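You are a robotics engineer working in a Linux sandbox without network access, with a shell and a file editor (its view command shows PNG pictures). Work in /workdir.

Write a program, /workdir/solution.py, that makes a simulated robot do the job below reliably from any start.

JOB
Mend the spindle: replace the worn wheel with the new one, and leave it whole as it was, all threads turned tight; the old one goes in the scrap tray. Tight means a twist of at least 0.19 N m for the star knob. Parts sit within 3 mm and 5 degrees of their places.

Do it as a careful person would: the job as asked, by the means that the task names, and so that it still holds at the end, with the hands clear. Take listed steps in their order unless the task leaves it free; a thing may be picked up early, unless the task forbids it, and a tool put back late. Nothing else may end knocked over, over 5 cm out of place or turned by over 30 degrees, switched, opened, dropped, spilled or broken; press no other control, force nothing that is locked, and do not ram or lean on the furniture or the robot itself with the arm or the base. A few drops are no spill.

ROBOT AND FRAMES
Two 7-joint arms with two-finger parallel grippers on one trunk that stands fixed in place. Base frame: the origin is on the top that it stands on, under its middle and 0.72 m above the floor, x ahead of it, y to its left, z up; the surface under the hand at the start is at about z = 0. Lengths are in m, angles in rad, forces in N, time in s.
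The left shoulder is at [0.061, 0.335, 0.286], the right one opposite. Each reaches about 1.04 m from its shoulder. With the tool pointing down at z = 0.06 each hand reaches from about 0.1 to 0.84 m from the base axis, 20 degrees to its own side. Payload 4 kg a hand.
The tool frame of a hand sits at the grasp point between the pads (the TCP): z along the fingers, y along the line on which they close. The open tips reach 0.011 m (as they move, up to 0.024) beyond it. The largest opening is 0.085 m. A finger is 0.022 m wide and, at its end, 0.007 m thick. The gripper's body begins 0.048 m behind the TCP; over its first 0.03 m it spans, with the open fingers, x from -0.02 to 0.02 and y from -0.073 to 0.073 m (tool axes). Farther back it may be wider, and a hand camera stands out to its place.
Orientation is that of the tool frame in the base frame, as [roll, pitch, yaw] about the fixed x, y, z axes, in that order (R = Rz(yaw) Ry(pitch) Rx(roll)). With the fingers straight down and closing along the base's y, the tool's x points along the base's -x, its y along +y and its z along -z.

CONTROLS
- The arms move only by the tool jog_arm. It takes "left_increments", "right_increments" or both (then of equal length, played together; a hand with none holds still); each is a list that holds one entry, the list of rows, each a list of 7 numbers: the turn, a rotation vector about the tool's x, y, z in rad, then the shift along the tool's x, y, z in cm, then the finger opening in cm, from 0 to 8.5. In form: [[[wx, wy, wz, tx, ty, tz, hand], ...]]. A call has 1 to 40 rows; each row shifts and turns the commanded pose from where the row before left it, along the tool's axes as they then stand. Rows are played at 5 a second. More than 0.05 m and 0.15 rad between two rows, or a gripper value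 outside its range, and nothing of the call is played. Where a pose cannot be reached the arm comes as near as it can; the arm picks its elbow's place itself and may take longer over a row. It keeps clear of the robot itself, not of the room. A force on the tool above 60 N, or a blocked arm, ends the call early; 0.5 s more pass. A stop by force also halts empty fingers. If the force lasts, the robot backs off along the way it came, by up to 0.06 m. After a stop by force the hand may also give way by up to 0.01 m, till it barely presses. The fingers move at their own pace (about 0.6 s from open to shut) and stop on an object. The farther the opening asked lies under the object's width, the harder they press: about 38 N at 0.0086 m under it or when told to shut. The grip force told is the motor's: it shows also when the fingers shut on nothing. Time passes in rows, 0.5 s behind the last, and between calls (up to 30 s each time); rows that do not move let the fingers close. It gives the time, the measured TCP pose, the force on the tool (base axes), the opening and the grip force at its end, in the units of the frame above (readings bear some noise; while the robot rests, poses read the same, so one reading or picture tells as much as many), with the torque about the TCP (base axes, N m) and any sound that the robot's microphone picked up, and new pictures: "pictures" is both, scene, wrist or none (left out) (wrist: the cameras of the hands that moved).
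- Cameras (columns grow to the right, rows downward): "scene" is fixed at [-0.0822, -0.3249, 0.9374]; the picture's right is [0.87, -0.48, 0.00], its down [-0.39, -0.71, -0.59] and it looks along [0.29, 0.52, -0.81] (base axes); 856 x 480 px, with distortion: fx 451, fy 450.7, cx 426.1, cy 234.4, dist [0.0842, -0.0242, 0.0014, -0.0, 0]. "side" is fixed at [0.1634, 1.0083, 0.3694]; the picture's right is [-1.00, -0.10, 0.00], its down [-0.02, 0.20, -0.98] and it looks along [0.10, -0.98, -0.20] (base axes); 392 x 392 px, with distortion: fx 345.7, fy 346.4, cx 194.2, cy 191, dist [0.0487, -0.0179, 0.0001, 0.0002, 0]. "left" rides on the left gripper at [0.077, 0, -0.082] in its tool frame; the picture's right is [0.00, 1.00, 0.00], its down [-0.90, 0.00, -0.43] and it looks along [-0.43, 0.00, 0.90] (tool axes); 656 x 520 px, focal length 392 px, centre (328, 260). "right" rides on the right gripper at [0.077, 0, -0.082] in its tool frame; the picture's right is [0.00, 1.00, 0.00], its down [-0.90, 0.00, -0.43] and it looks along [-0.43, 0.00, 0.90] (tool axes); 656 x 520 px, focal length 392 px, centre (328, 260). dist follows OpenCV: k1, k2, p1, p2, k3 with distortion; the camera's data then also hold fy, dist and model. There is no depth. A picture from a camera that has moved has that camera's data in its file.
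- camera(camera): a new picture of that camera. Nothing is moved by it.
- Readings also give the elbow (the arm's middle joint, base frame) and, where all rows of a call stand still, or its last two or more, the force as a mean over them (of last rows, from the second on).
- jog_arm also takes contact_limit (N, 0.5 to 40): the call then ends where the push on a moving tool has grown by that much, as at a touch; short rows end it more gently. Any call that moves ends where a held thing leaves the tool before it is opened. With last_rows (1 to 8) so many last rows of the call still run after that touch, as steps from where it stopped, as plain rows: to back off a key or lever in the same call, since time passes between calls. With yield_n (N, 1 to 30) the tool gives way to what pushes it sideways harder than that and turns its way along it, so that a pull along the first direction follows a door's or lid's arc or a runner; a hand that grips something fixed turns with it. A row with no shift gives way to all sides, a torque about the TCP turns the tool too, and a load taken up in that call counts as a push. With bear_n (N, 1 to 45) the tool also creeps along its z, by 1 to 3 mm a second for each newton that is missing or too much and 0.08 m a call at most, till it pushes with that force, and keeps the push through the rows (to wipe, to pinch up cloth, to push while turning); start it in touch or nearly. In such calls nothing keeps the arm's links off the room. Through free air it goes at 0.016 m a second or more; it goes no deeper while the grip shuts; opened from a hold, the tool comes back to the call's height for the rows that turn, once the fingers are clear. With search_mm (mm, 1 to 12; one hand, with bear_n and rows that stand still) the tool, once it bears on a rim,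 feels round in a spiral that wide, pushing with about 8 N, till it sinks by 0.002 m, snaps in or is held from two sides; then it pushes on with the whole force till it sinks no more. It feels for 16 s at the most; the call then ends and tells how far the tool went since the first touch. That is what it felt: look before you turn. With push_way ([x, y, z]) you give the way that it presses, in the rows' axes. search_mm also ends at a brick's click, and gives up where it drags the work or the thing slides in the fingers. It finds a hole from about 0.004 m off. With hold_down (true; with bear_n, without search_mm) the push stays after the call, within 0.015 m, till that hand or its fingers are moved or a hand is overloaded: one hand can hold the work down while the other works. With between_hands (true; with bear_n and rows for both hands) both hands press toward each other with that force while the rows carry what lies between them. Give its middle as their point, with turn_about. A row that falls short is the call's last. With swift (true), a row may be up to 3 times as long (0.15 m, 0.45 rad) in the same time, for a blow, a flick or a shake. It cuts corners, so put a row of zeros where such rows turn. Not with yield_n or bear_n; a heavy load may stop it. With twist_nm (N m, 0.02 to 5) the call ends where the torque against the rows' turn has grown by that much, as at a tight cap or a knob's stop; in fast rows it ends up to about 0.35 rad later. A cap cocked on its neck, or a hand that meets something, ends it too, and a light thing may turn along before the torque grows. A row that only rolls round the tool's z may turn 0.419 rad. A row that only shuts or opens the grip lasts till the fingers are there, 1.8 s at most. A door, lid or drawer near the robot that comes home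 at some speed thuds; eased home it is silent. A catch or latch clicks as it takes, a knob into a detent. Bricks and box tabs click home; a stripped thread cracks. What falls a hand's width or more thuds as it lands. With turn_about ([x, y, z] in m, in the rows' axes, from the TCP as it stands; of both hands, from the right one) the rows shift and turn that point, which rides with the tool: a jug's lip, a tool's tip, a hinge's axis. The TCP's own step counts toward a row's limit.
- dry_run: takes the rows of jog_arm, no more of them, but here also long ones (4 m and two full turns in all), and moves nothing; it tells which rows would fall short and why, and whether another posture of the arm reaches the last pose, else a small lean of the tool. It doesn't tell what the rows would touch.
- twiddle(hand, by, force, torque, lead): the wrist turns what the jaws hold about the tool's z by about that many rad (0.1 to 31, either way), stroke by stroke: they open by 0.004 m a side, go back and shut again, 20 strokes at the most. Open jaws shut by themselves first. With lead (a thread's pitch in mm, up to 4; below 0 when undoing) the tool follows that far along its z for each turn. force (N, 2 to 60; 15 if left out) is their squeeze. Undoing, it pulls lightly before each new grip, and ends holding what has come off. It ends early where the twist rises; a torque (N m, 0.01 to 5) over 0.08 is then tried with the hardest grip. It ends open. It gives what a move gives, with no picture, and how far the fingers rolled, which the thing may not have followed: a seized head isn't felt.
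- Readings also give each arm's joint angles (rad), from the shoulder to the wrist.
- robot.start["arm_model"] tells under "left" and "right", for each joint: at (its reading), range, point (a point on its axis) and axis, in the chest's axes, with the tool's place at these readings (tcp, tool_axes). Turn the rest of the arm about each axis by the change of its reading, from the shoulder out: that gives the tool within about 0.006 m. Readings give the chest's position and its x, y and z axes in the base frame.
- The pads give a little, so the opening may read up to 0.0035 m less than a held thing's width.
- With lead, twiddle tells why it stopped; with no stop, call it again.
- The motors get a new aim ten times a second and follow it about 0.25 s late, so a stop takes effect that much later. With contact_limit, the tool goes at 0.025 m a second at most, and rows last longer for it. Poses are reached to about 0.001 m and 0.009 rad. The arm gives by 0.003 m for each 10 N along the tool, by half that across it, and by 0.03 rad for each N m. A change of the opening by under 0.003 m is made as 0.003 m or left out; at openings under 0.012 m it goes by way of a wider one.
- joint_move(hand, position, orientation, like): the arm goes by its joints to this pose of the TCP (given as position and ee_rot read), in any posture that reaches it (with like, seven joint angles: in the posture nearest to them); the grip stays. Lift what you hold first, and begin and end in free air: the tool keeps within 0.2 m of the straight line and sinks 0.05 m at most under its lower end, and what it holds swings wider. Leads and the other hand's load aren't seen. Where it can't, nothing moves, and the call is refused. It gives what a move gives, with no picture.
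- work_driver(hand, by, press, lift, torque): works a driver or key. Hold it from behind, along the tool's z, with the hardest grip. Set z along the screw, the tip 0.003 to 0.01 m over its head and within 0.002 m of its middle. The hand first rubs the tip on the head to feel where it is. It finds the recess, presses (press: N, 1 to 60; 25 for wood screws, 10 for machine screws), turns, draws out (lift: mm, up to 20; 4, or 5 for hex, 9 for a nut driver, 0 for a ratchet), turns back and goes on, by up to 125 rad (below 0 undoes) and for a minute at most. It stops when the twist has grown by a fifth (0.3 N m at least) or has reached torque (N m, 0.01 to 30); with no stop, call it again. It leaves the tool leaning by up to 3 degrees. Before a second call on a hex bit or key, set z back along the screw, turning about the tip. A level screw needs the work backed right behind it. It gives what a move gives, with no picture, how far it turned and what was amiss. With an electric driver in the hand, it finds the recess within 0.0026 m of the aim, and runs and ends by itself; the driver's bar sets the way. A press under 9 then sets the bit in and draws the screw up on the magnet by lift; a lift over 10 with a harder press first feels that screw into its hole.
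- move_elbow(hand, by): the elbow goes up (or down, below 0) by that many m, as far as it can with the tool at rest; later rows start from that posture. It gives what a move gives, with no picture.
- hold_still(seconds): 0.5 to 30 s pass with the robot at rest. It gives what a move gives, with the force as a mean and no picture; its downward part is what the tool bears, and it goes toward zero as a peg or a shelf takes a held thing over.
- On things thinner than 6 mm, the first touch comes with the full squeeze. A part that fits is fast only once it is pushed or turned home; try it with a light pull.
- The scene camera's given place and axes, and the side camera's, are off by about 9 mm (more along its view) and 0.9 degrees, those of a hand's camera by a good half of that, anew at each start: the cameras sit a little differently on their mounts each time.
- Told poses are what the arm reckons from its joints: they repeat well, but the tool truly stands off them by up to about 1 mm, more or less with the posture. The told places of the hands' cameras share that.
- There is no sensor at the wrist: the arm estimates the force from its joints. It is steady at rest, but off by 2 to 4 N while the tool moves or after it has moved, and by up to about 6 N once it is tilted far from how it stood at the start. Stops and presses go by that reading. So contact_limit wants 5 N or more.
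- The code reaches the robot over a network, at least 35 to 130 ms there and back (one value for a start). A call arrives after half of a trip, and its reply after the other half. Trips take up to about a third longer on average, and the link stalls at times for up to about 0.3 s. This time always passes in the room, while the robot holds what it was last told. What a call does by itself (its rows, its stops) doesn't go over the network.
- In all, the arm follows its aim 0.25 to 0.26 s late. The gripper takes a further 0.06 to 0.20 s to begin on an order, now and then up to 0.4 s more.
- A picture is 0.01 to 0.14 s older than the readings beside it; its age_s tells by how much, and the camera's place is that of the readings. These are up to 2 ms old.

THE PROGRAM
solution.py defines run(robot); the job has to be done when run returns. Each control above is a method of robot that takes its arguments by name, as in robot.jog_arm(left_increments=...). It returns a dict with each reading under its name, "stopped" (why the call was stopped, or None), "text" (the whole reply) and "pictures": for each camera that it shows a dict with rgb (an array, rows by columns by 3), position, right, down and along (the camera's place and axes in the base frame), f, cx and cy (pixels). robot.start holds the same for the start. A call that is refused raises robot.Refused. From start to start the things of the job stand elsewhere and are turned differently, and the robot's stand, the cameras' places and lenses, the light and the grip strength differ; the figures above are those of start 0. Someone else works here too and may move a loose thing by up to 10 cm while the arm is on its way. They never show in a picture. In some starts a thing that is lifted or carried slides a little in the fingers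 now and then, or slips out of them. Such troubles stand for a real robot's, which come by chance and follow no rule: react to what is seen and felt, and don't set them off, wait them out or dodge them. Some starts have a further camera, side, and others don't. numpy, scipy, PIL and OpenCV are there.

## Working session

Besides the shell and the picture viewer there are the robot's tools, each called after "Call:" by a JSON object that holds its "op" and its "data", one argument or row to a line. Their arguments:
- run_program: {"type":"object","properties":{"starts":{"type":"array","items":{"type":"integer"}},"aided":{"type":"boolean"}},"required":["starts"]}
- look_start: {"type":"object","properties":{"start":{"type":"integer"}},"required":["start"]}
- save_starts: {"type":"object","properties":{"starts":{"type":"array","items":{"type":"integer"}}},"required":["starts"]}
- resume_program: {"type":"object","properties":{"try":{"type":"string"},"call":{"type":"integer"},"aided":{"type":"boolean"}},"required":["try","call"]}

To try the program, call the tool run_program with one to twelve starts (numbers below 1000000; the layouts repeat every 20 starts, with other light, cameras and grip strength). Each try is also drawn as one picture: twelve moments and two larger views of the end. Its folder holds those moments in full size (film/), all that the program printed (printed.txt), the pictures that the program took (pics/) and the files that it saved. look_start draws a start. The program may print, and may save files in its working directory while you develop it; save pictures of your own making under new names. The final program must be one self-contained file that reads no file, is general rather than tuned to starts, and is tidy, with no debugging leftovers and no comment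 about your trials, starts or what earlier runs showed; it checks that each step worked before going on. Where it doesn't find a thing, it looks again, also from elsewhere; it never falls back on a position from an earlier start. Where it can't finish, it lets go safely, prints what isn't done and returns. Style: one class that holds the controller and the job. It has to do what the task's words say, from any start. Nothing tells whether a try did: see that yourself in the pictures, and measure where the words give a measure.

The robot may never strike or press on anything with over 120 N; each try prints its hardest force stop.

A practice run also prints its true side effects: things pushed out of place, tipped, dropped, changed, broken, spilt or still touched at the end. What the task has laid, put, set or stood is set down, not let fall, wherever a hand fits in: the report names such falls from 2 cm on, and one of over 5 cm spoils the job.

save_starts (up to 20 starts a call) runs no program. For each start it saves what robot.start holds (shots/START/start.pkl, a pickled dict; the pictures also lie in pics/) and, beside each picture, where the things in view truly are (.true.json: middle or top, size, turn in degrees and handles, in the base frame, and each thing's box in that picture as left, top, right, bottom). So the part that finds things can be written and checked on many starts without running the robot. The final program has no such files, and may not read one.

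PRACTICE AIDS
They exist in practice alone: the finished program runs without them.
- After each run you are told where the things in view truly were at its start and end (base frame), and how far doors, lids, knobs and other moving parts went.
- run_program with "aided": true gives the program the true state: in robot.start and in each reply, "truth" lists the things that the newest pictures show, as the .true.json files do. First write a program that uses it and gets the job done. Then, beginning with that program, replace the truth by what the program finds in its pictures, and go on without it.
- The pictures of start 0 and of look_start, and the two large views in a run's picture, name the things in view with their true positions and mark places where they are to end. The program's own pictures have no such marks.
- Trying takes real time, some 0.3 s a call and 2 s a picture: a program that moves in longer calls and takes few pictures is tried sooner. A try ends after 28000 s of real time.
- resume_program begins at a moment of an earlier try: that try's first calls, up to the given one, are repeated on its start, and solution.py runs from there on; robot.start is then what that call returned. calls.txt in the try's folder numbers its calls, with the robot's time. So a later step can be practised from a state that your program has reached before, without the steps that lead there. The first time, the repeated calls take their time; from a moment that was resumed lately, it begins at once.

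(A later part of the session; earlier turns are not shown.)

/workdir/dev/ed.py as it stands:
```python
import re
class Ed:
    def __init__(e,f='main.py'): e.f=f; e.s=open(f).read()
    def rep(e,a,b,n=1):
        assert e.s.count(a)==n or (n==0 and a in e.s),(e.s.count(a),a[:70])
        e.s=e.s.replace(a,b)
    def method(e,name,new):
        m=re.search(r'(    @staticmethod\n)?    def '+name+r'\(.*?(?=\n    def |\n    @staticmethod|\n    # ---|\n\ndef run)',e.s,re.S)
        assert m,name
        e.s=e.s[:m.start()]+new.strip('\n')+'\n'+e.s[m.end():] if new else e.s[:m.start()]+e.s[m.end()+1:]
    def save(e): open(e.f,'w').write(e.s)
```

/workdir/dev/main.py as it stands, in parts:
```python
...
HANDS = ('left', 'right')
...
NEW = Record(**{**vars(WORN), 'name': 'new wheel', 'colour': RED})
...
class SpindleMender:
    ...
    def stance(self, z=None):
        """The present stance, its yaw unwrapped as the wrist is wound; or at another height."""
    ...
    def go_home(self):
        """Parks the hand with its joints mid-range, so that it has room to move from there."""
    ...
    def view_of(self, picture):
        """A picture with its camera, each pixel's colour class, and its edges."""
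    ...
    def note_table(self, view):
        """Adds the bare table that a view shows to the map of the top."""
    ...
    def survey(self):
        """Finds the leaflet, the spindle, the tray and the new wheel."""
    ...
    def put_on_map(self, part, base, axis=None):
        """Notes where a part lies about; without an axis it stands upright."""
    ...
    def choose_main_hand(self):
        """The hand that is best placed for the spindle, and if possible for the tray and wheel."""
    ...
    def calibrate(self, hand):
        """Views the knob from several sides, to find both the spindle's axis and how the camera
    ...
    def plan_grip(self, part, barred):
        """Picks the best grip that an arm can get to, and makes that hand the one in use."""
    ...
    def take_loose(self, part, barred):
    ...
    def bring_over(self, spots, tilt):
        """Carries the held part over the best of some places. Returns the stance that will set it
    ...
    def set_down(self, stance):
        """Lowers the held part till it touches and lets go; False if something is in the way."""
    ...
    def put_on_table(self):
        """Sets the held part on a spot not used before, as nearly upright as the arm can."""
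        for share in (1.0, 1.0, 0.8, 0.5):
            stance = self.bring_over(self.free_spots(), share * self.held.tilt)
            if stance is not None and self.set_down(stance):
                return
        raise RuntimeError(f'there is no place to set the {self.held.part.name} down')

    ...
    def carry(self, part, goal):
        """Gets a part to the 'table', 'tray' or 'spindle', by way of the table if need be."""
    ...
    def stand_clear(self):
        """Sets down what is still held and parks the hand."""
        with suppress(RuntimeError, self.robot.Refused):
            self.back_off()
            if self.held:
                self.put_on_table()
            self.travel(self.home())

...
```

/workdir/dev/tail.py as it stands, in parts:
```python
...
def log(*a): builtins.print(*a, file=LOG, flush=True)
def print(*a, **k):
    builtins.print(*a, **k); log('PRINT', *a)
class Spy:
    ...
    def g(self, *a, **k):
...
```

Call:
{"op": "run_program", "data": {
  "starts": [2,19,1,18,0,16],
  "aided": true
}}

```text
start 2: the program ran to its end; ended at 131 s after 822 calls; force stops 0; side effects: none; picture: runs/038_start2/film.png
truly, at the start (base frame, m): spacer ring middle [0.193, 0.07, 0.024], turned -90.0 degrees; new wheel middle [0.155, 0.366, 0.018], turned -24.0 degrees; clamping flange middle [0.193, 0.07, 0.071], turned -90.0 degrees; star knob middle [0.193, 0.07, 0.091], turned -90.0 degrees; worn wheel middle [0.193, 0.07, 0.046], turned -90.0 degrees; scrap tray top [0.218, -0.15, 0.004], turned -90.0 degrees; leaflet middle [0.49, 0.023, 0.133], turned -77.0 degrees; scrap tray middle [0.218, -0.15, 0.013], turned -90.0 degrees
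truly, at the end (base frame, m): spacer ring middle [0.193, 0.07, 0.024], turned -90.0 degrees; new wheel middle [0.155, 0.366, 0.018], turned -24.0 degrees; clamping flange middle [0.193, 0.07, 0.071], turned -90.0 degrees; star knob middle [0.193, 0.07, 0.091], turned -90.0 degrees; worn wheel middle [0.193, 0.07, 0.046], turned -90.0 degrees; scrap tray top [0.218, -0.15, 0.004], turned -90.0 degrees
wheel [0.144  0.3673] main right  rows x down, cols y; hand tilt views
 0.02                    foot  foot  foot                   
 0.05              foot  foot  foot  foot  XXXv0            
 0.08        foot  foot  foot  foot  foot  XXXv0 l+6v0      
 0.11  r+6v3 foot  foot  foot  foot  l-6v0 l-6v0 l-6v2 l-6v2
 0.14  r+0v3 r+6v3 r+6v2 r+6v2 r-3v0 r+6v0 r-6v2 r+6v2 r+6v2
 0.17  r+0v3 r+0v3 r+3v3 r+0v2 r+0v2 r+3v2 r+3v2 r+3v3 r+6v3
 0.20        r+0v3 r+0v3 r+0v3 r+3v2 r+3v2 r+3v3 r+3v3      
 0.23              r+0v3 r+0v3 r+3v3 r+3v3 r+3v3            
 0.26                    r+0v3 r+3v3 r+3v3                  
y [0.25 0.28 0.31 0.34 0.37 0.4  0.43 0.46 0.49]

start 19: the program ran to its end; ended at 99 s after 615 calls; force stops 0; side effects: none; picture: runs/038_start19/film.png
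truly, at the start (base frame, m): spacer ring middle [0.193, -0.03, 0.024], turned -90.0 degrees; new wheel middle [0.063, 0.222, 0.018], turned -42.0 degrees; clamping flange middle [0.193, -0.03, 0.071], turned -90.0 degrees; star knob middle [0.193, -0.03, 0.091], turned -90.0 degrees; worn wheel middle [0.193, -0.03, 0.046], turned -90.0 degrees; scrap tray top [0.218, -0.25, 0.004], turned -90.0 degrees; leaflet middle [0.503, -0.022, 0.133], turned -87.0 degrees; scrap tray middle [0.218, -0.25, 0.013], turned -90.0 degrees
truly, at the end (base frame, m): spacer ring middle [0.193, -0.03, 0.024], turned -90.0 degrees; new wheel middle [0.063, 0.222, 0.018], turned -42.0 degrees; clamping flange middle [0.193, -0.03, 0.071], turned -90.0 degrees; star knob middle [0.193, -0.03, 0.091], turned -90.0 degrees; worn wheel middle [0.193, -0.03, 0.046], turned -90.0 degrees; scrap tray top [0.218, -0.25, 0.004], turned -90.0 degrees
wheel [0.06   0.2212] main left  rows x down, cols y; hand tilt views
-0.06                    r-6v2 XXXv0 edge                   
-0.03              l-6v2 l+6v2 l-6v2 XXXv0 XXXv0            
 0.00        r+0v2 r+0v3 r+0v2 l-6v2 l-6v0 XXXv0 foot       
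 0.03  r+0v3 r+0v3 r+0v3 r+0v3 l-6v2 l-6v2 foot  foot  foot 
 0.06  r+0v3 r+0v3 r+0v3 r+0v3 l-6v2 l-6v2 foot  foot  foot 
 0.09  r+0v3 r+0v3 r+0v3 r+0v3 r+0v2 l-6v3 foot  foot  foot 
 0.12        r+0v3 r+0v3 r+0v3 r+0v3 l-6v3 l-6v3 foot       
 0.15              r+0v3 r+0v3 r+0v3 r+0v3 l-6v3            
 0.18                    r+0v3 r+0v3 r+0v3                  
y [0.1  0.13 0.16 0.19 0.22 0.25 0.28 0.31 0.34]

start 1: the program ran to its end; ended at 54 s after 150 calls; force stops 0; side effects: none; picture: runs/038_start1/film.png
truly, at the start (base frame, m): spacer ring middle [0.228, -0.168, 0.024], turned -45.0 degrees; new wheel middle [0.117, -0.02, 0.018], turned 62.0 degrees; clamping flange middle [0.228, -0.168, 0.071], turned -45.0 degrees; star knob middle [0.228, -0.168, 0.091], turned -45.0 degrees; worn wheel middle [0.228, -0.168, 0.046], turned -45.0 degrees; scrap tray top [0.402, -0.305, 0.004], turned -45.0 degrees; leaflet middle [0.421, -0.048, 0.133], turned -39.0 degrees; scrap tray middle [0.402, -0.305, 0.013], turned -45.0 degrees
truly, at the end (base frame, m): spacer ring middle [0.228, -0.168, 0.024], turned -45.0 degrees; new wheel middle [0.117, -0.02, 0.018], turned 62.0 degrees; clamping flange middle [0.228, -0.168, 0.071], turned -45.0 degrees; star knob middle [0.228, -0.168, 0.091], turned -45.0 degrees; worn wheel middle [0.228, -0.168, 0.046], turned -45.0 degrees; scrap tray top [0.402, -0.305, 0.004], turned -45.0 degrees; scrap tray middle [0.402, -0.305, 0.013], turned -45.0 degrees
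wheel [ 0.1275 -0.02  ] main left  rows x down, cols y; hand tilt views
 0.01                    foot  foot  foot                   
 0.04              l+0v3 foot  foot  foot  foot             
 0.07        l+0v3 l+0v3 l+0v3 foot  foot  foot  l+0v3      
 0.10  l+0v3 l+0v3 l+0v3 l+0v3 l+0v3 l+0v3 l+0v3 l+0v3 r+0v3
 0.13  l+0v3 l+0v3 l+0v3 l+0v3 l+0v3 l+0v3 occ   occ   occ  
 0.16  occ   l+0v3 l+0v3 l+0v3 l+0v3 l+0v3 occ   occ   occ  
 0.19        occ   l+0v3 l+0v3 l+0v3 occ   occ   occ        
 0.22              occ   l+0v3 occ   occ   occ              
 0.25                    occ   occ   occ                    
y [-0.14 -0.11 -0.08 -0.05 -0.02  0.01  0.04  0.07  0.1 ]

start 18: the program ran to its end; ended at 66 s after 197 calls; force stops 0; side effects: none; picture: runs/038_start18/film.png
truly, at the start (base frame, m): spacer ring middle [0.243, 0.02, 0.024], turned -90.0 degrees; new wheel middle [0.108, 0.04, 0.018], turned 64.0 degrees; clamping flange middle [0.243, 0.02, 0.071], turned -90.0 degrees; star knob middle [0.243, 0.02, 0.091], turned -90.0 degrees; worn wheel middle [0.243, 0.02, 0.046], turned -90.0 degrees; scrap tray top [0.268, -0.2, 0.004], turned -90.0 degrees; leaflet middle [0.548, 0.049, 0.133], turned -102.0 degrees; scrap tray middle [0.268, -0.2, 0.013], turned -90.0 degrees
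truly, at the end (base frame, m): spacer ring middle [0.243, 0.02, 0.024], turned -90.0 degrees; new wheel middle [0.108, 0.04, 0.018], turned 64.0 degrees; clamping flange middle [0.243, 0.02, 0.071], turned -90.0 degrees; star knob middle [0.243, 0.02, 0.091], turned -90.0 degrees; worn wheel middle [0.243, 0.02, 0.046], turned -90.0 degrees; scrap tray top [0.268, -0.2, 0.004], turned -90.0 degrees
wheel [0.095  0.0362] main left  rows x down, cols y; hand tilt views
-0.03                    foot  foot  foot                   
 0.00              foot  foot  foot  foot  r+0v3            
 0.03        foot  foot  foot  foot  foot  r+0v3 r+0v3      
 0.06  l+0v3 l+0v3 foot  foot  foot  l+0v3 r+0v3 r+0v3 r+0v3
 0.09  l+0v3 l+0v3 l+0v3 l+0v3 l+0v3 l+0v3 r+0v3 r+0v3 r+0v3
 0.12  l+0v3 l+0v3 l+0v3 l+0v3 l+0v3 l+0v3 r+0v3 r+0v3 r+0v3
 0.15        l+0v3 l+0v3 l+0v3 l+0v3 occ   occ   r+0v3      
 0.18              occ   occ   occ   occ   occ              
 0.21                    occ   occ   occ                    
y [-0.08 -0.05 -0.02  0.01  0.04  0.07  0.1   0.13  0.16]

start 0: the program ran to its end; ended at 114 s after 782 calls; force stops 0; side effects: none; picture: runs/038_start0/film.png
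truly, at the start (base frame, m): spacer ring middle [0.193, 0.07, 0.024], turned -90.0 degrees; new wheel middle [0.154, 0.23, 0.018], turned 78.0 degrees; clamping flange middle [0.193, 0.07, 0.071], turned -90.0 degrees; star knob middle [0.193, 0.07, 0.091], turned -90.0 degrees; worn wheel middle [0.193, 0.07, 0.046], turned -90.0 degrees; scrap tray top [0.218, -0.15, 0.004], turned -90.0 degrees; leaflet middle [0.515, 0.013, 0.133], turned -94.0 degrees; scrap tray middle [0.218, -0.15, 0.013], turned -90.0 degrees
truly, at the end (base frame, m): spacer ring middle [0.193, 0.07, 0.024], turned -90.0 degrees; new wheel middle [0.154, 0.23, 0.018], turned 78.0 degrees; clamping flange middle [0.193, 0.07, 0.071], turned -90.0 degrees; star knob middle [0.193, 0.07, 0.091], turned -90.0 degrees; worn wheel middle [0.193, 0.07, 0.046], turned -90.0 degrees; scrap tray top [0.218, -0.15, 0.004], turned -90.0 degrees
wheel [0.1612 0.2325] main right  rows x down, cols y; hand tilt views
 0.04                    r+0v2 r+6v2 foot                   
 0.07              r+0v3 r+0v2 r+6v2 foot  foot             
 0.10        r+0v3 r+0v3 r+0v3 r+6v3 r+6v3 foot  foot       
 0.13  occ   occ   r+0v3 r+0v3 r+0v3 r+6v3 r-6v3 foot  foot 
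 0.16  occ   occ   r+0v3 r+0v3 r+0v3 r+0v3 r+3v3 r-3v2 r-3v2
 0.19  occ   occ   r+0v3 r+0v3 r+0v3 r+0v3 r+0v3 r+0v3 r+0v3
 0.22        occ   r+0v3 r+0v3 r+0v3 r+0v3 r+0v3 r+0v3      
 0.25              r+0v3 r+0v3 r+0v3 r+0v3 r+0v3            
 0.28                    r+0v3 r+0v3 r+0v3                  
y [0.11 0.14 0.17 0.2  0.23 0.26 0.29 0.32 0.35]

start 16: the program ran to its end; ended at 85 s after 357 calls; force stops 0; side effects: none; picture: runs/038_start16/film.png
truly, at the start (base frame, m): spacer ring middle [0.243, 0.02, 0.024], turned -90.0 degrees; new wheel middle [0.274, 0.31, 0.018], turned -110.0 degrees; clamping flange middle [0.243, 0.02, 0.071], turned -90.0 degrees; star knob middle [0.243, 0.02, 0.091], turned -90.0 degrees; worn wheel middle [0.243, 0.02, 0.046], turned -90.0 degrees; scrap tray top [0.268, -0.2, 0.004], turned -90.0 degrees; leaflet middle [0.53, 0.008, 0.133], turned -75.0 degrees; scrap tray middle [0.268, -0.2, 0.013], turned -90.0 degrees
truly, at the end (base frame, m): spacer ring middle [0.243, 0.02, 0.024], turned -90.0 degrees; new wheel middle [0.274, 0.31, 0.018], turned -110.0 degrees; clamping flange middle [0.243, 0.02, 0.071], turned -90.0 degrees; star knob middle [0.243, 0.02, 0.091], turned -90.0 degrees; worn wheel middle [0.243, 0.02, 0.046], turned -90.0 degrees; scrap tray top [0.268, -0.2, 0.004], turned -90.0 degrees
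wheel [0.275  0.3012] main left  rows x down, cols y; hand tilt views
 0.16                    l-6v3 l-6v2 l-6v2                  
 0.19              r+0v2 r+0v3 r+0v3 r+0v3 l-6v2            
 0.22        r+0v3 r+0v3 r+0v3 r+0v3 l-6v3 l-6v2 l-6v3      
 0.25  r+0v3 r+0v3 r+0v3 r+0v2 r+0v3 l-6v3 l-6v3 l-6v3 l-3v3
 0.28  l+0v3 r+0v3 r+0v3 r+0v3 l-3v3 l-3v3 l-3v3 l-3v3 l-3v3
 0.31  l+0v3 l+0v3 l+0v3 l+0v3 l-3v3 l-3v3 l-3v3 l-3v3 l+0v3
 0.34        l+0v3 l+0v3 occ   l+0v3 l+0v3 l+0v3 l+0v3      
 0.37              occ   occ   l+0v3 l+0v3 l+0v3            
 0.40                    occ   l-3v3 l+0v3                  
y [0.18 0.21 0.24 0.27 0.3  0.33 0.36 0.39 0.42]
```

```bash
cd /workdir/dev; python3 - <<'E'
from ed import Ed
e = Ed()
e.rep('''            for offset, tilt in product(offsets, (0.0, 0.3, 0.6)):
''', '''            for tilt, offset in product(TILTS, offsets):
''')
e.rep('''                for tilt in (0.0, 0.3, -0.3, 0.6, -0.6, *(() if standing else TILT_RANGE))]
''', '''                for tilt in TILTS + (() if standing else TILT_RANGE)]
''')
e.rep('''TILT_RANGE = (''', '''TILTS = (0.0, 0.3, 0.6, -0.3, -0.6)  # the leans that are tried for looking and gripping
TILT_RANGE = (''')
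e.save()
E
cat main.py tail.py d8.py > ../solution.py; cat d5.py
```

```text
class Placer(SpindleMender):
    def carry(self, part, goal):
        rng = np.random.default_rng(int(abs(self.robot.start['pictures']['scene']['position'][0]) * 1e5))
        if part is WORN: raise LookupError('end')
        super().carry(part, 'table')
        for t1, t2, where in ([(0, 0, 'p'), (-0.85, 1.15, 'p'), (-0.6, 1.0, 'p')] if part is KNOB else [(0, 0, 't'), (-0.85, 1.15, 't')]):
            try:
                self.force = t1
                try: self.take_loose(part, set())
                finally: self.force = None
                h = self.held
                for _ in range(40):
                    xy = self.spindle + (np.array([rng.choice([-1, 1]) * rng.uniform(0.048, 0.058), rng.uniform(-0.022, 0.022)])) @ self.plate.axes
                    if where == 't': xy = self.tray.centre + rng.uniform(-0.025, 0.025, 2)
                    for up in (0.028, 0.04, 0.052):
                        opts = self.stances_at(np.r_[xy, up], h.offset + h.axis * part.height / 2, t2)
                        if opts: break
                    st = next((o.stance for o in opts[:4] if o.cost < 4 and self.can_go(o.stance)), None)
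                    if st is not None: break
                else: print('no drop'); self.put_on_table(); st = None
                if st is not None:
                    self.travel(self.drawn_back(st, LOW)); self.feel_to(st - [0, 0, 0.04, 0, 0]); self.held = None; self.set_jaws(h.width + 0.025); self.rise()
                    log('SIMSLIP', part.name, t1, t2, where)
                    if where == 'p': self.put_on_map(part, np.r_[xy, 0])
                    else: self.loose.pop(part.name, None)
                    self.place[part.name] = None
                super().carry(part, 'table')
            except RuntimeError as e:
                print('ERR', str(e)[:90]); self.back_off(); self.place[part.name] = None if not self.held else 'hand'; super().carry(part, 'table')
            for _ in range(3):
                if self.loose[part.name].tumbled: super().carry(part, 'table')
    force = None
    def grips(self, part):
        if self.force is None: yield from super().grips(part); return
        pose = self.loose[part.name]; self.opening[self.hand] = part.width + PLAY
        for g in self.stances_at(pose.base + (part.grip - 0.016) * UP * (0.75 if part is FLANGE else 1), np.array([0, 0, 0.016 if not self.force else 0.01]), self.force, None, part.name):
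            g.hand, g.width, g.swing = self.hand, part.width, self.force
            if part is FLANGE and self.force: g.stance[2] += 0.002
            yield g
def run(robot):
    spy = Spy(robot); m = Placer(spy); spy.m = m
    try: m.mend()
    except Exception:
        log(traceback.format_exc()); builtins.print('CRASH', traceback.format_exc()[-400:])
```

Call:
{"op": "run_program", "data": {
  "starts": [2,19],
  "aided": true
}}

```text
start 2: the program ran to its end; ended at 134 s after 841 calls; force stops 0; side effects: none; picture: runs/039_start2/film.png
truly, at the start (base frame, m): spacer ring middle [0.193, 0.07, 0.024], turned -90.0 degrees; new wheel middle [0.155, 0.366, 0.018], turned -24.0 degrees; clamping flange middle [0.193, 0.07, 0.071], turned -90.0 degrees; star knob middle [0.193, 0.07, 0.091], turned -90.0 degrees; worn wheel middle [0.193, 0.07, 0.046], turned -90.0 degrees; scrap tray top [0.218, -0.15, 0.004], turned -90.0 degrees; leaflet middle [0.49, 0.023, 0.133], turned -77.0 degrees; scrap tray middle [0.218, -0.15, 0.013], turned -90.0 degrees
truly, at the end (base frame, m): spacer ring middle [0.193, 0.07, 0.024], turned -90.0 degrees; new wheel middle [0.155, 0.366, 0.018], turned -24.0 degrees; clamping flange middle [0.193, 0.07, 0.071], turned -90.0 degrees; star knob middle [0.193, 0.07, 0.091], turned -90.0 degrees; worn wheel middle [0.193, 0.07, 0.046], turned -90.0 degrees; scrap tray top [0.218, -0.15, 0.004], turned -90.0 degrees
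wheel [0.1419 0.3692] main right  rows x down, cols y; hand tilt views
 0.02                    foot  foot  foot                   
 0.05              foot  foot  foot  foot  XXXv2            
 0.08        foot  foot  foot  foot  foot  XXXv2 l+6v2      
 0.11  r+6v3 foot  foot  foot  foot  l-6v2 l-6v3 l-6v3 l+6v3
 0.14  r+3v3 r+6v3 r-6v3 foot  r-3v3 r+6v2 l-6v2 r+6v3 r+6v3
 0.17  r+0v3 r+0v3 r+3v3 r+0v3 r+0v2 r+3v3 r+3v2 r+3v3 r+6v3
 0.20        r+0v3 r+0v3 r+0v3 r+3v2 r+3v3 r+3v3 r+3v3      
 0.23              r+0v3 r+0v3 r+3v3 r+3v2 r+3v3            
 0.26                    r+3v3 r+3v3 r+3v3                  
y [0.25 0.28 0.31 0.34 0.37 0.4  0.43 0.46 0.49]

start 19: the program ran to its end; ended at 106 s after 643 calls; force stops 0; side effects: none; picture: runs/039_start19/film.png
truly, at the start (base frame, m): spacer ring middle [0.193, -0.03, 0.024], turned -90.0 degrees; new wheel middle [0.063, 0.222, 0.018], turned -42.0 degrees; clamping flange middle [0.193, -0.03, 0.071], turned -90.0 degrees; star knob middle [0.193, -0.03, 0.091], turned -90.0 degrees; worn wheel middle [0.193, -0.03, 0.046], turned -90.0 degrees; scrap tray top [0.218, -0.25, 0.004], turned -90.0 degrees; leaflet middle [0.503, -0.022, 0.133], turned -87.0 degrees; scrap tray middle [0.218, -0.25, 0.013], turned -90.0 degrees
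truly, at the end (base frame, m): spacer ring middle [0.193, -0.03, 0.024], turned -90.0 degrees; new wheel middle [0.063, 0.222, 0.018], turned -42.0 degrees; clamping flange middle [0.193, -0.03, 0.071], turned -90.0 degrees; star knob middle [0.193, -0.03, 0.091], turned -90.0 degrees; worn wheel middle [0.193, -0.03, 0.046], turned -90.0 degrees; scrap tray top [0.218, -0.25, 0.004], turned -90.0 degrees
wheel [0.0588 0.2212] main left  rows x down, cols y; hand tilt views
-0.06                    r-6v3 XXXv3 edge                   
-0.03              l-6v3 l+6v3 r-3v2 XXXv3 XXXv2            
-0.00        r+0v3 r+0v3 r+0v3 l-6v2 l-6v3 XXXv2 foot       
 0.03  r+0v3 r+0v3 r+0v3 r+0v3 l-6v3 l-6v3 foot  foot  foot 
 0.06  r+0v3 r+0v3 r+0v3 r+0v3 l-6v3 l-6v3 foot  foot  foot 
 0.09  r+0v3 r+0v3 r+0v3 r+0v3 r+0v3 l-6v3 foot  foot  foot 
 0.12        r+0v3 r+0v3 r+0v3 r+0v3 l-6v3 l-6v3 foot       
 0.15              r+0v3 r+0v3 r+0v3 r+0v3 l-6v3            
 0.18                    r+0v3 r+0v3 r+0v3                  
y [0.1  0.13 0.16 0.19 0.22 0.25 0.28 0.31 0.34]
```

```bash
cd /workdir/dev; cat > d9.py <<'E'

def run(robot):
    spy = Spy(robot); m = SpindleMender(spy); spy.m = m
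    for picture in robot.start['pictures'].values():
        m.note_table(m.view_of(picture))
    for m.hand in HANDS:
        m.go_home()
    m.survey(); m.choose_main_hand()
    m.calibrate(next(h for h in HANDS if h != m.main)); m.calibrate(m.main); m.survey()
    w0 = m.loose[NEW.name].base.copy()
    cells = [(0.115, 0.43), (0.145, 0.40), (0.17, 0.45), (0.12, 0.47)] if w0[1] > 0.3 else [(0.0, 0.25), (-0.025, 0.2), (0.11, 0.26), (0.03, 0.24)]
    if robot.start['pictures']['scene']['f'] * 10 % 2 > 1: cells = cells[::-1]
    try:
        m.carry(NEW, 'table')
        for xy in map(np.array, cells):
            pose = m.loose[NEW.name]
            m.put_on_map(NEW, np.r_[xy, 0.0])
            try: g = m.plan_grip(NEW, set())
            except RuntimeError as e:
                builtins.print(xy, e); m.loose[NEW.name] = pose; continue
            m.loose[NEW.name] = pose
            m.take_loose(NEW, {(h, t) for h in HANDS for t in TILTS} - {(g.hand, g.stance[4])})
            st = m.bring_over([(xy, 0)], m.held.tilt)
            if st is None or not m.set_down(st):
                builtins.print(xy, 'not placed'); m.put_on_table(); continue
            m.put_on_map(NEW, w0)
            t0 = spy.t
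            m.carry(NEW, 'table')
            if np.linalg.norm(m.loose[NEW.name].base[:2] - xy) < 0.03: m.carry(NEW, 'table')
            builtins.print(xy, g.hand, g.stance[4], '->', m.loose[NEW.name].base.round(3), f'{spy.t - t0:.0f} s')
    except Exception:
        log(traceback.format_exc()); builtins.print('CRASH', traceback.format_exc()[-300:])
    m.stand_clear()
E
cat main.py tail.py d9.py > ../solution.py
```

```text
(no output)
```

Call:
{"op": "run_program", "data": {
  "starts": [2,19,42,59],
  "aided": true
}}

```text
start 2: the program ran to its end; ended at 190 s after 222 calls; force stops 0; side effects: none; picture: runs/040_start2/film.png
truly, at the start (base frame, m): spacer ring middle [0.193, 0.07, 0.024], turned -90.0 degrees; new wheel middle [0.155, 0.366, 0.018], turned -24.0 degrees; clamping flange middle [0.193, 0.07, 0.071], turned -90.0 degrees; star knob middle [0.193, 0.07, 0.091], turned -90.0 degrees; worn wheel middle [0.193, 0.07, 0.046], turned -90.0 degrees; scrap tray top [0.218, -0.15, 0.004], turned -90.0 degrees; leaflet middle [0.49, 0.023, 0.133], turned -77.0 degrees; scrap tray middle [0.218, -0.15, 0.013], turned -90.0 degrees
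truly, at the end (base frame, m): spacer ring middle [0.193, 0.07, 0.024], turned -90.0 degrees; new wheel middle [0.303, 0.218, 0.018], turned 62.0 degrees; clamping flange middle [0.193, 0.07, 0.071], turned -90.0 degrees; star knob middle [0.193, 0.07, 0.091], turned -90.0 degrees; worn wheel middle [0.193, 0.07, 0.046], turned -90.0 degrees; scrap tray top [0.218, -0.15, 0.004], turned -90.0 degrees
CRASH ", line 1441, in g
    out = f(self, *a, **k)
  File "solution.py", line 1065, in take_loose
    grip = self.approach_loose(part, barred)
  File "solution.py", line 1043, in approach_loose
    raise RuntimeError(f'the {part.name} is not where it was')
RuntimeError: the new wheel is not where it was

start 19: the program ran to its end; ended at 386 s after 374 calls; force stops 0; side effects: none; picture: runs/040_start19/film.png
truly, at the start (base frame, m): spacer ring middle [0.193, -0.03, 0.024], turned -90.0 degrees; new wheel middle [0.063, 0.222, 0.018], turned -42.0 degrees; clamping flange middle [0.193, -0.03, 0.071], turned -90.0 degrees; star knob middle [0.193, -0.03, 0.091], turned -90.0 degrees; worn wheel middle [0.193, -0.03, 0.046], turned -90.0 degrees; scrap tray top [0.218, -0.25, 0.004], turned -90.0 degrees; leaflet middle [0.503, -0.022, 0.133], turned -87.0 degrees; scrap tray middle [0.218, -0.25, 0.013], turned -90.0 degrees
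truly, at the end (base frame, m): spacer ring middle [0.193, -0.03, 0.024], turned -90.0 degrees; new wheel middle [-0.058, 0.235, 0.018], turned -30.0 degrees; clamping flange middle [0.193, -0.03, 0.071], turned -90.0 degrees; star knob middle [0.193, -0.03, 0.091], turned -90.0 degrees; worn wheel middle [0.193, -0.03, 0.046], turned -90.0 degrees; scrap tray top [0.218, -0.25, 0.004], turned -90.0 degrees
new wheel: the new wheel is not where it was
new wheel: the new wheel is not where it was
[0.   0.25] left -0.6 -> [-0.06   0.235  0.   ] 151 s
CRASH t, barred), self.loose[part.name]
                 ~~~~~~~~~~~~~~^^^^^^^^^^^^^^
  File "solution.py", line 1441, in g
    out = f(self, *a, **k)
  File "solution.py", line 1028, in plan_grip
    raise RuntimeError(f'no hand can get at the {part.name}')
RuntimeError: no hand can get at the new wheel

start 42: the program ran to its end; ended at 1186 s after 1098 calls; force stops 0; side effects: none; picture: runs/040_start42/film.png
truly, at the start (base frame, m): new wheel middle [0.155, 0.366, 0.018], turned -24.0 degrees; clamping flange middle [0.193, 0.07, 0.071], turned -90.0 degrees; star knob middle [0.193, 0.07, 0.091], turned -90.0 degrees; worn wheel middle [0.193, 0.07, 0.046], turned -90.0 degrees; scrap tray top [0.218, -0.15, 0.004], turned -90.0 degrees; leaflet middle [0.49, 0.023, 0.133], turned -77.0 degrees; scrap tray middle [0.218, -0.15, 0.013], turned -90.0 degrees
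truly, at the end (base frame, m): spacer ring middle [0.193, 0.07, 0.024], turned -90.0 degrees; new wheel middle [0.414, 0.384, 0.018], turned -50.0 degrees; clamping flange middle [0.193, 0.07, 0.071], turned -90.0 degrees; star knob middle [0.193, 0.07, 0.091], turned -90.0 degrees; worn wheel middle [0.193, 0.07, 0.046], turned -90.0 degrees; scrap tray top [0.218, -0.15, 0.004], turned -90.0 degrees
new wheel: the new wheel is not where it was
[0.115 0.43 ] left -0.6 -> [ 0.292 -0.03  -0.   ] 270 s
new wheel: the new wheel is not where it was
[0.145 0.4  ] left -0.6 -> [ 0.352  0.341 -0.   ] 89 s
new wheel: the new wheel is not where it was
[0.17 0.45] left -0.6 -> [ 0.301  0.149 -0.   ] 238 s
new wheel: the new wheel is not where it was
[0.12 0.47] left -0.6 -> [ 0.414  0.384 -0.   ] 253 s

start 59: the program ran to its end; ended at 967 s after 1263 calls; force stops 0; side effects: none; picture: runs/040_start59/film.png
truly, at the start (base frame, m): spacer ring middle [0.193, -0.03, 0.024], turned -90.0 degrees; new wheel middle [0.063, 0.222, 0.018], turned -42.0 degrees; clamping flange middle [0.193, -0.03, 0.071], turned -90.0 degrees; star knob middle [0.193, -0.03, 0.091], turned -90.0 degrees; worn wheel middle [0.193, -0.03, 0.046], turned -90.0 degrees; scrap tray top [0.218, -0.25, 0.004], turned -90.0 degrees; leaflet middle [0.503, -0.022, 0.133], turned -87.0 degrees; scrap tray middle [0.218, -0.25, 0.013], turned -90.0 degrees
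truly, at the end (base frame, m): spacer ring middle [0.193, -0.03, 0.024], turned -90.0 degrees; new wheel middle [0.297, -0.122, 0.018], turned -107.0 degrees; clamping flange middle [0.193, -0.03, 0.071], turned -90.0 degrees; star knob middle [0.193, -0.03, 0.091], turned -90.0 degrees; worn wheel middle [0.193, -0.03, 0.046], turned -90.0 degrees; scrap tray top [0.218, -0.25, 0.004], turned -90.0 degrees
new wheel: the new wheel is not where it was
[0.   0.25] left -0.6 -> [ 0.279  0.1   -0.   ] 111 s
new wheel: the new wheel is not where it was
[-0.025  0.2  ] right 0.0 -> [ 0.165  0.096 -0.   ] 247 s
new wheel: the new wheel is not where it was
[0.11 0.26] left -0.6 -> [0.335 0.043 0.   ] 136 s
new wheel: the new wheel is not where it was
[0.03 0.24] left -0.6 -> [ 0.297 -0.123 -0.   ] 112 s
```

```bash
cd /workdir; cp dev/main.py dev/main_041.py; cp dev/main.py solution.py; awk 'length>100' solution.py | wc -l; diff dev/main_034.py solution.py
```

```text
0
63a64
> HIGH_REACH = 0.52  # how far from its shoulder a hand can be up there
65a67
> TILTS = (0.0, 0.3, 0.6, -0.3, -0.6)  # the leans that are tried for looking and gripping
299c301,304
<         self.jog(self.rows(self.sweep(self.stance(), self.stance(HIGH) * [1, 1, 1, 1, 0])))
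---
>         home, above = self.home(), self.stance(HIGH) * [1, 1, 1, 1, 0]
>         outward = above[:2] - self.shoulder[self.hand][:2]
>         above[:2] -= outward * max(1 - HIGH_REACH / np.linalg.norm(outward), 0)
>         self.jog(self.rows(self.route(self.stance(), above, HOVER)))
301,302c306
<             raise RuntimeError(f'the {self.hand} hand does not get clear of the table')
<         home = self.home()
---
>             self.travel(home)
904c908
<             for offset, tilt in product(offsets, (0.0, 0.3, 0.6)):
---
>             for tilt, offset in product(TILTS, offsets):
986c990
<                 for tilt in (0.0, 0.3, -0.3, 0.6, -0.6, *(() if standing else TILT_RANGE))]
---
>                 for tilt in TILTS + (() if standing else TILT_RANGE)]
```

Call:
{"op": "run_program", "data": {
  "starts": [2021,2022,2036,2039,2038,2020,2029,2034,2027,2033,2024,2041]
}}

```text
start 2021: the program ran to its end; ended at 835 s after 420 calls; force stops 0; side effects: none; picture: runs/041_start2021/film.png
truly, at the start (base frame, m): spacer ring middle [0.228, -0.168, 0.024], turned -45.0 degrees; new wheel middle [0.117, -0.02, 0.018], turned 62.0 degrees; clamping flange middle [0.228, -0.168, 0.071], turned -45.0 degrees; star knob middle [0.228, -0.168, 0.091], turned -45.0 degrees; worn wheel middle [0.228, -0.168, 0.046], turned -45.0 degrees; scrap tray top [0.402, -0.305, 0.004], turned -45.0 degrees; leaflet middle [0.421, -0.048, 0.133], turned -39.0 degrees; scrap tray middle [0.402, -0.305, 0.013], turned -45.0 degrees
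truly, at the end (base frame, m): spacer ring middle [0.228, -0.168, 0.024], turned -45.0 degrees; new wheel middle [0.229, -0.168, 0.046], turned 38.0 degrees; clamping flange middle [0.228, -0.168, 0.071], turned -115.0 degrees; star knob middle [0.228, -0.168, 0.091], turned -149.0 degrees; worn wheel middle [0.398, -0.301, 0.022], turned 16.0 degrees; scrap tray top [0.402, -0.305, 0.004], turned -45.0 degrees
The spindle is mended and the worn wheel is in the scrap tray.

start 2022: the program ran to its end; ended at 808 s after 408 calls; force stops 0; side effects: none; picture: runs/041_start2022/film.png
truly, at the start (base frame, m): spacer ring middle [0.193, 0.07, 0.024], turned -90.0 degrees; new wheel middle [0.155, 0.366, 0.018], turned -24.0 degrees; clamping flange middle [0.193, 0.07, 0.071], turned -90.0 degrees; star knob middle [0.193, 0.07, 0.091], turned -90.0 degrees; worn wheel middle [0.193, 0.07, 0.046], turned -90.0 degrees; scrap tray top [0.218, -0.15, 0.004], turned -90.0 degrees; leaflet middle [0.49, 0.023, 0.133], turned -77.0 degrees; scrap tray middle [0.218, -0.15, 0.013], turned -90.0 degrees
truly, at the end (base frame, m): spacer ring middle [0.193, 0.07, 0.024], turned -90.0 degrees; new wheel middle [0.193, 0.07, 0.046], turned -106.0 degrees; clamping flange middle [0.193, 0.069, 0.071], turned -86.0 degrees; star knob middle [0.193, 0.07, 0.091], turned 155.0 degrees; worn wheel middle [0.218, -0.148, 0.022], turned -77.0 degrees; scrap tray top [0.218, -0.15, 0.004], turned -90.0 degrees
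The spindle is mended and the worn wheel is in the scrap tray.

start 2036: the program ran to its end; ended at 793 s after 379 calls; force stops 0; side effects: none; picture: runs/041_start2036/film.png
truly, at the start (base frame, m): spacer ring middle [0.243, 0.02, 0.024], turned -90.0 degrees; new wheel middle [0.275, 0.31, 0.018], turned -110.0 degrees; clamping flange middle [0.243, 0.02, 0.071], turned -90.0 degrees; star knob middle [0.243, 0.02, 0.091], turned -90.0 degrees; worn wheel middle [0.243, 0.02, 0.046], turned -90.0 degrees; scrap tray top [0.268, -0.2, 0.004], turned -90.0 degrees; leaflet middle [0.53, 0.008, 0.133], turned -75.0 degrees; scrap tray middle [0.268, -0.2, 0.013], turned -90.0 degrees
truly, at the end (base frame, m): spacer ring middle [0.243, 0.02, 0.024], turned -90.0 degrees; new wheel middle [0.243, 0.02, 0.046], turned -150.0 degrees; clamping flange middle [0.243, 0.02, 0.071], turned -141.0 degrees; star knob middle [0.243, 0.02, 0.091], turned 152.0 degrees; worn wheel middle [0.265, -0.197, 0.022], turned -82.0 degrees; scrap tray top [0.268, -0.2, 0.004], turned -90.0 degrees
The spindle is mended and the worn wheel is in the scrap tray.

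start 2039: the program ran to its end; ended at 809 s after 405 calls; force stops 0; side effects: none; picture: runs/041_start2039/film.png
truly, at the start (base frame, m): spacer ring middle [0.193, -0.03, 0.024], turned -90.0 degrees; new wheel middle [0.063, 0.222, 0.018], turned -42.0 degrees; clamping flange middle [0.193, -0.03, 0.071], turned -90.0 degrees; star knob middle [0.193, -0.03, 0.091], turned -90.0 degrees; worn wheel middle [0.193, -0.03, 0.046], turned -90.0 degrees; scrap tray top [0.218, -0.25, 0.004], turned -90.0 degrees; leaflet middle [0.503, -0.022, 0.133], turned -87.0 degrees; scrap tray middle [0.218, -0.25, 0.013], turned -90.0 degrees
truly, at the end (base frame, m): spacer ring middle [0.193, -0.03, 0.024], turned -90.0 degrees; new wheel middle [0.193, -0.03, 0.046], turned -8.0 degrees; clamping flange middle [0.194, -0.03, 0.071], turned -108.0 degrees; star knob middle [0.193, -0.03, 0.091], turned 155.0 degrees; worn wheel middle [0.219, -0.246, 0.022], turned -94.0 degrees; scrap tray top [0.218, -0.25, 0.004], turned -90.0 degrees
The spindle is mended and the worn wheel is in the scrap tray.

start 2038: the program ran to its end; ended at 747 s after 351 calls; force stops 0; side effects: none; picture: runs/041_start2038/film.png
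truly, at the start (base frame, m): new wheel middle [0.108, 0.04, 0.018], turned 64.0 degrees; clamping flange middle [0.243, 0.02, 0.071], turned -90.0 degrees; star knob middle [0.243, 0.02, 0.091], turned -90.0 degrees; worn wheel middle [0.243, 0.02, 0.046], turned -90.0 degrees; scrap tray top [0.268, -0.2, 0.004], turned -90.0 degrees; leaflet middle [0.548, 0.049, 0.133], turned -102.0 degrees; scrap tray middle [0.268, -0.2, 0.013], turned -90.0 degrees
truly, at the end (base frame, m): spacer ring middle [0.243, 0.02, 0.024], turned -90.0 degrees; new wheel middle [0.243, 0.019, 0.046], turned 85.0 degrees; clamping flange middle [0.243, 0.02, 0.071], turned -89.0 degrees; star knob middle [0.243, 0.02, 0.091], turned 152.0 degrees; worn wheel middle [0.266, -0.193, 0.022], turned -82.0 degrees; scrap tray top [0.268, -0.2, 0.004], turned -90.0 degrees
The spindle is mended and the worn wheel is in the scrap tray.

start 2020: the program ran to its end; ended at 839 s after 405 calls; force stops 0; side effects: none; picture: runs/041_start2020/film.png
truly, at the start (base frame, m): spacer ring middle [0.193, 0.07, 0.024], turned -90.0 degrees; new wheel middle [0.154, 0.23, 0.018], turned 78.0 degrees; clamping flange middle [0.193, 0.07, 0.071], turned -90.0 degrees; star knob middle [0.193, 0.07, 0.091], turned -90.0 degrees; worn wheel middle [0.193, 0.07, 0.046], turned -90.0 degrees; scrap tray top [0.218, -0.15, 0.004], turned -90.0 degrees; leaflet middle [0.515, 0.014, 0.133], turned -94.0 degrees; scrap tray middle [0.218, -0.15, 0.013], turned -90.0 degrees
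truly, at the end (base frame, m): spacer ring middle [0.193, 0.07, 0.024], turned -90.0 degrees; new wheel middle [0.193, 0.07, 0.046], turned 71.0 degrees; clamping flange middle [0.193, 0.07, 0.071], turned -91.0 degrees; star knob middle [0.193, 0.07, 0.091], turned 86.0 degrees; worn wheel middle [0.22, -0.146, 0.022], turned -134.0 degrees; scrap tray top [0.218, -0.15, 0.004], turned -90.0 degrees
The spindle is mended and the worn wheel is in the scrap tray.

start 2029: the program ran to its end; ended at 744 s after 357 calls; force stops 0; side effects: none; picture: runs/041_start2029/film.png
truly, at the start (base frame, m): spacer ring middle [0.243, 0.02, 0.024], turned -90.0 degrees; new wheel middle [0.158, -0.028, 0.018], turned 72.0 degrees; clamping flange middle [0.243, 0.02, 0.071], turned -90.0 degrees; star knob middle [0.243, 0.02, 0.091], turned -90.0 degrees; worn wheel middle [0.243, 0.02, 0.046], turned -90.0 degrees; scrap tray top [0.268, -0.2, 0.004], turned -90.0 degrees; leaflet middle [0.509, -0.068, 0.133], turned -103.0 degrees; scrap tray middle [0.268, -0.2, 0.013], turned -90.0 degrees
truly, at the end (base frame, m): spacer ring middle [0.243, 0.02, 0.024], turned -90.0 degrees; new wheel middle [0.243, 0.019, 0.046], turned 120.0 degrees; clamping flange middle [0.243, 0.019, 0.071], turned -106.0 degrees; star knob middle [0.243, 0.02, 0.091], turned 149.0 degrees; worn wheel middle [0.266, -0.196, 0.022], turned -82.0 degrees; scrap tray top [0.268, -0.2, 0.004], turned -90.0 degrees
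The spindle is mended and the worn wheel is in the scrap tray.

start 2034: the program ran to its end; ended at 869 s after 434 calls; force stops 0; side effects: none; picture: runs/041_start2034/film.png
truly, at the start (base frame, m): spacer ring middle [0.193, 0.02, 0.024], turned -90.0 degrees; new wheel middle [0.28, 0.185, 0.018], turned -25.0 degrees; clamping flange middle [0.193, 0.02, 0.071], turned -90.0 degrees; star knob middle [0.193, 0.02, 0.091], turned -90.0 degrees; worn wheel middle [0.193, 0.02, 0.046], turned -90.0 degrees; scrap tray top [0.218, -0.2, 0.004], turned -90.0 degrees; leaflet middle [0.522, 0.029, 0.133], turned -84.0 degrees; scrap tray middle [0.218, -0.2, 0.013], turned -90.0 degrees
truly, at the end (base frame, m): spacer ring middle [0.193, 0.02, 0.024], turned -90.0 degrees; new wheel middle [0.193, 0.02, 0.046], turned -48.0 degrees; clamping flange middle [0.193, 0.02, 0.071], turned -90.0 degrees; star knob middle [0.193, 0.02, 0.091], turned 157.0 degrees; worn wheel middle [0.217, -0.196, 0.022], turned -114.0 degrees; scrap tray top [0.218, -0.2, 0.004], turned -90.0 degrees
new wheel: the left hand stopped on its way: stopped in row 5 (left hand): the held thing left the tool; the commanded pose is now the measured one
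The spindle is mended and the worn wheel is in the scrap tray.

start 2027: the program ran to its end; ended at 746 s after 347 calls; force stops 0; side effects: none; picture: runs/041_start2027/film.png
truly, at the start (base frame, m): spacer ring middle [0.243, 0.02, 0.024], turned -90.0 degrees; new wheel middle [0.298, 0.22, 0.018], turned 35.0 degrees; clamping flange middle [0.243, 0.02, 0.071], turned -90.0 degrees; star knob middle [0.243, 0.02, 0.091], turned -90.0 degrees; worn wheel middle [0.243, 0.02, 0.046], turned -90.0 degrees; scrap tray top [0.268, -0.2, 0.004], turned -90.0 degrees; leaflet middle [0.535, 0.059, 0.133], turned -94.0 degrees; scrap tray middle [0.268, -0.2, 0.013], turned -90.0 degrees
truly, at the end (base frame, m): spacer ring middle [0.243, 0.02, 0.024], turned -90.0 degrees; new wheel middle [0.243, 0.02, 0.046], turned 0.0 degrees; clamping flange middle [0.243, 0.02, 0.071], turned -90.0 degrees; star knob middle [0.243, 0.02, 0.091], turned -29.0 degrees; worn wheel middle [0.269, -0.198, 0.022], turned -81.0 degrees; scrap tray top [0.268, -0.2, 0.004], turned -90.0 degrees
The spindle is mended and the worn wheel is in the scrap tray.

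start 2033: the program ran to its end; ended at 755 s after 360 calls; force stops 0; side effects: none; picture: runs/041_start2033/film.png
truly, at the start (base frame, m): spacer ring middle [0.243, -0.03, 0.024], turned -90.0 degrees; new wheel middle [0.374, 0.029, 0.018], turned -81.0 degrees; clamping flange middle [0.243, -0.03, 0.071], turned -90.0 degrees; star knob middle [0.243, -0.03, 0.091], turned -90.0 degrees; worn wheel middle [0.243, -0.03, 0.046], turned -90.0 degrees; scrap tray top [0.268, -0.25, 0.004], turned -90.0 degrees; scrap tray middle [0.268, -0.25, 0.013], turned -90.0 degrees; leaflet middle [0.548, 0.033, 0.133], turned -92.0 degrees
truly, at the end (base frame, m): spacer ring middle [0.243, -0.03, 0.024], turned -90.0 degrees; new wheel middle [0.243, -0.03, 0.046], turned -100.0 degrees; clamping flange middle [0.243, -0.03, 0.071], turned -90.0 degrees; star knob middle [0.243, -0.03, 0.091], turned 79.0 degrees; worn wheel middle [0.266, -0.242, 0.022], turned -97.0 degrees; scrap tray top [0.268, -0.25, 0.004], turned -90.0 degrees
The spindle is mended and the worn wheel is in the scrap tray.

start 2024: the program ran to its end; ended at 773 s after 356 calls; force stops 0; side effects: none; picture: runs/041_start2024/film.png
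truly, at the start (base frame, m): spacer ring middle [0.243, 0.02, 0.024], turned -90.0 degrees; new wheel middle [0.363, 0.034, 0.018], turned 88.0 degrees; clamping flange middle [0.243, 0.02, 0.071], turned -90.0 degrees; star knob middle [0.243, 0.02, 0.091], turned -90.0 degrees; worn wheel middle [0.243, 0.02, 0.046], turned -90.0 degrees; scrap tray top [0.268, -0.2, 0.004], turned -90.0 degrees; leaflet middle [0.572, 0.084, 0.133], turned -86.0 degrees; scrap tray middle [0.268, -0.2, 0.013], turned -90.0 degrees
truly, at the end (base frame, m): spacer ring middle [0.243, 0.02, 0.024], turned -90.0 degrees; new wheel middle [0.243, 0.02, 0.046], turned 73.0 degrees; clamping flange middle [0.243, 0.02, 0.071], turned -90.0 degrees; star knob middle [0.243, 0.02, 0.091], turned -47.0 degrees; worn wheel middle [0.267, -0.195, 0.022], turned -99.0 degrees; scrap tray top [0.268, -0.2, 0.004], turned -90.0 degrees
The spindle is mended and the worn wheel is in the scrap tray.

start 2041: the program ran to its end; ended at 788 s after 388 calls; force stops 0; side effects: none; picture: runs/041_start2041/film.png
truly, at the start (base frame, m): spacer ring middle [0.228, -0.168, 0.024], turned -45.0 degrees; new wheel middle [0.117, -0.02, 0.018], turned 62.0 degrees; clamping flange middle [0.228, -0.168, 0.071], turned -45.0 degrees; star knob middle [0.228, -0.168, 0.091], turned -45.0 degrees; worn wheel middle [0.228, -0.168, 0.046], turned -45.0 degrees; scrap tray top [0.402, -0.305, 0.004], turned -45.0 degrees; leaflet middle [0.421, -0.048, 0.133], turned -39.0 degrees; scrap tray middle [0.402, -0.305, 0.013], turned -45.0 degrees
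truly, at the end (base frame, m): spacer ring middle [0.228, -0.168, 0.024], turned -45.0 degrees; new wheel middle [0.228, -0.168, 0.046], turned 38.0 degrees; clamping flange middle [0.229, -0.168, 0.071], turned -45.0 degrees; star knob middle [0.228, -0.168, 0.091], turned -166.0 degrees; worn wheel middle [0.399, -0.303, 0.022], turned 15.0 degrees; scrap tray top [0.402, -0.305, 0.004], turned -45.0 degrees; leaflet middle [0.421, -0.048, 0.133], turned -39.0 degrees
The spindle is mended and the worn wheel is in the scrap tray.
```

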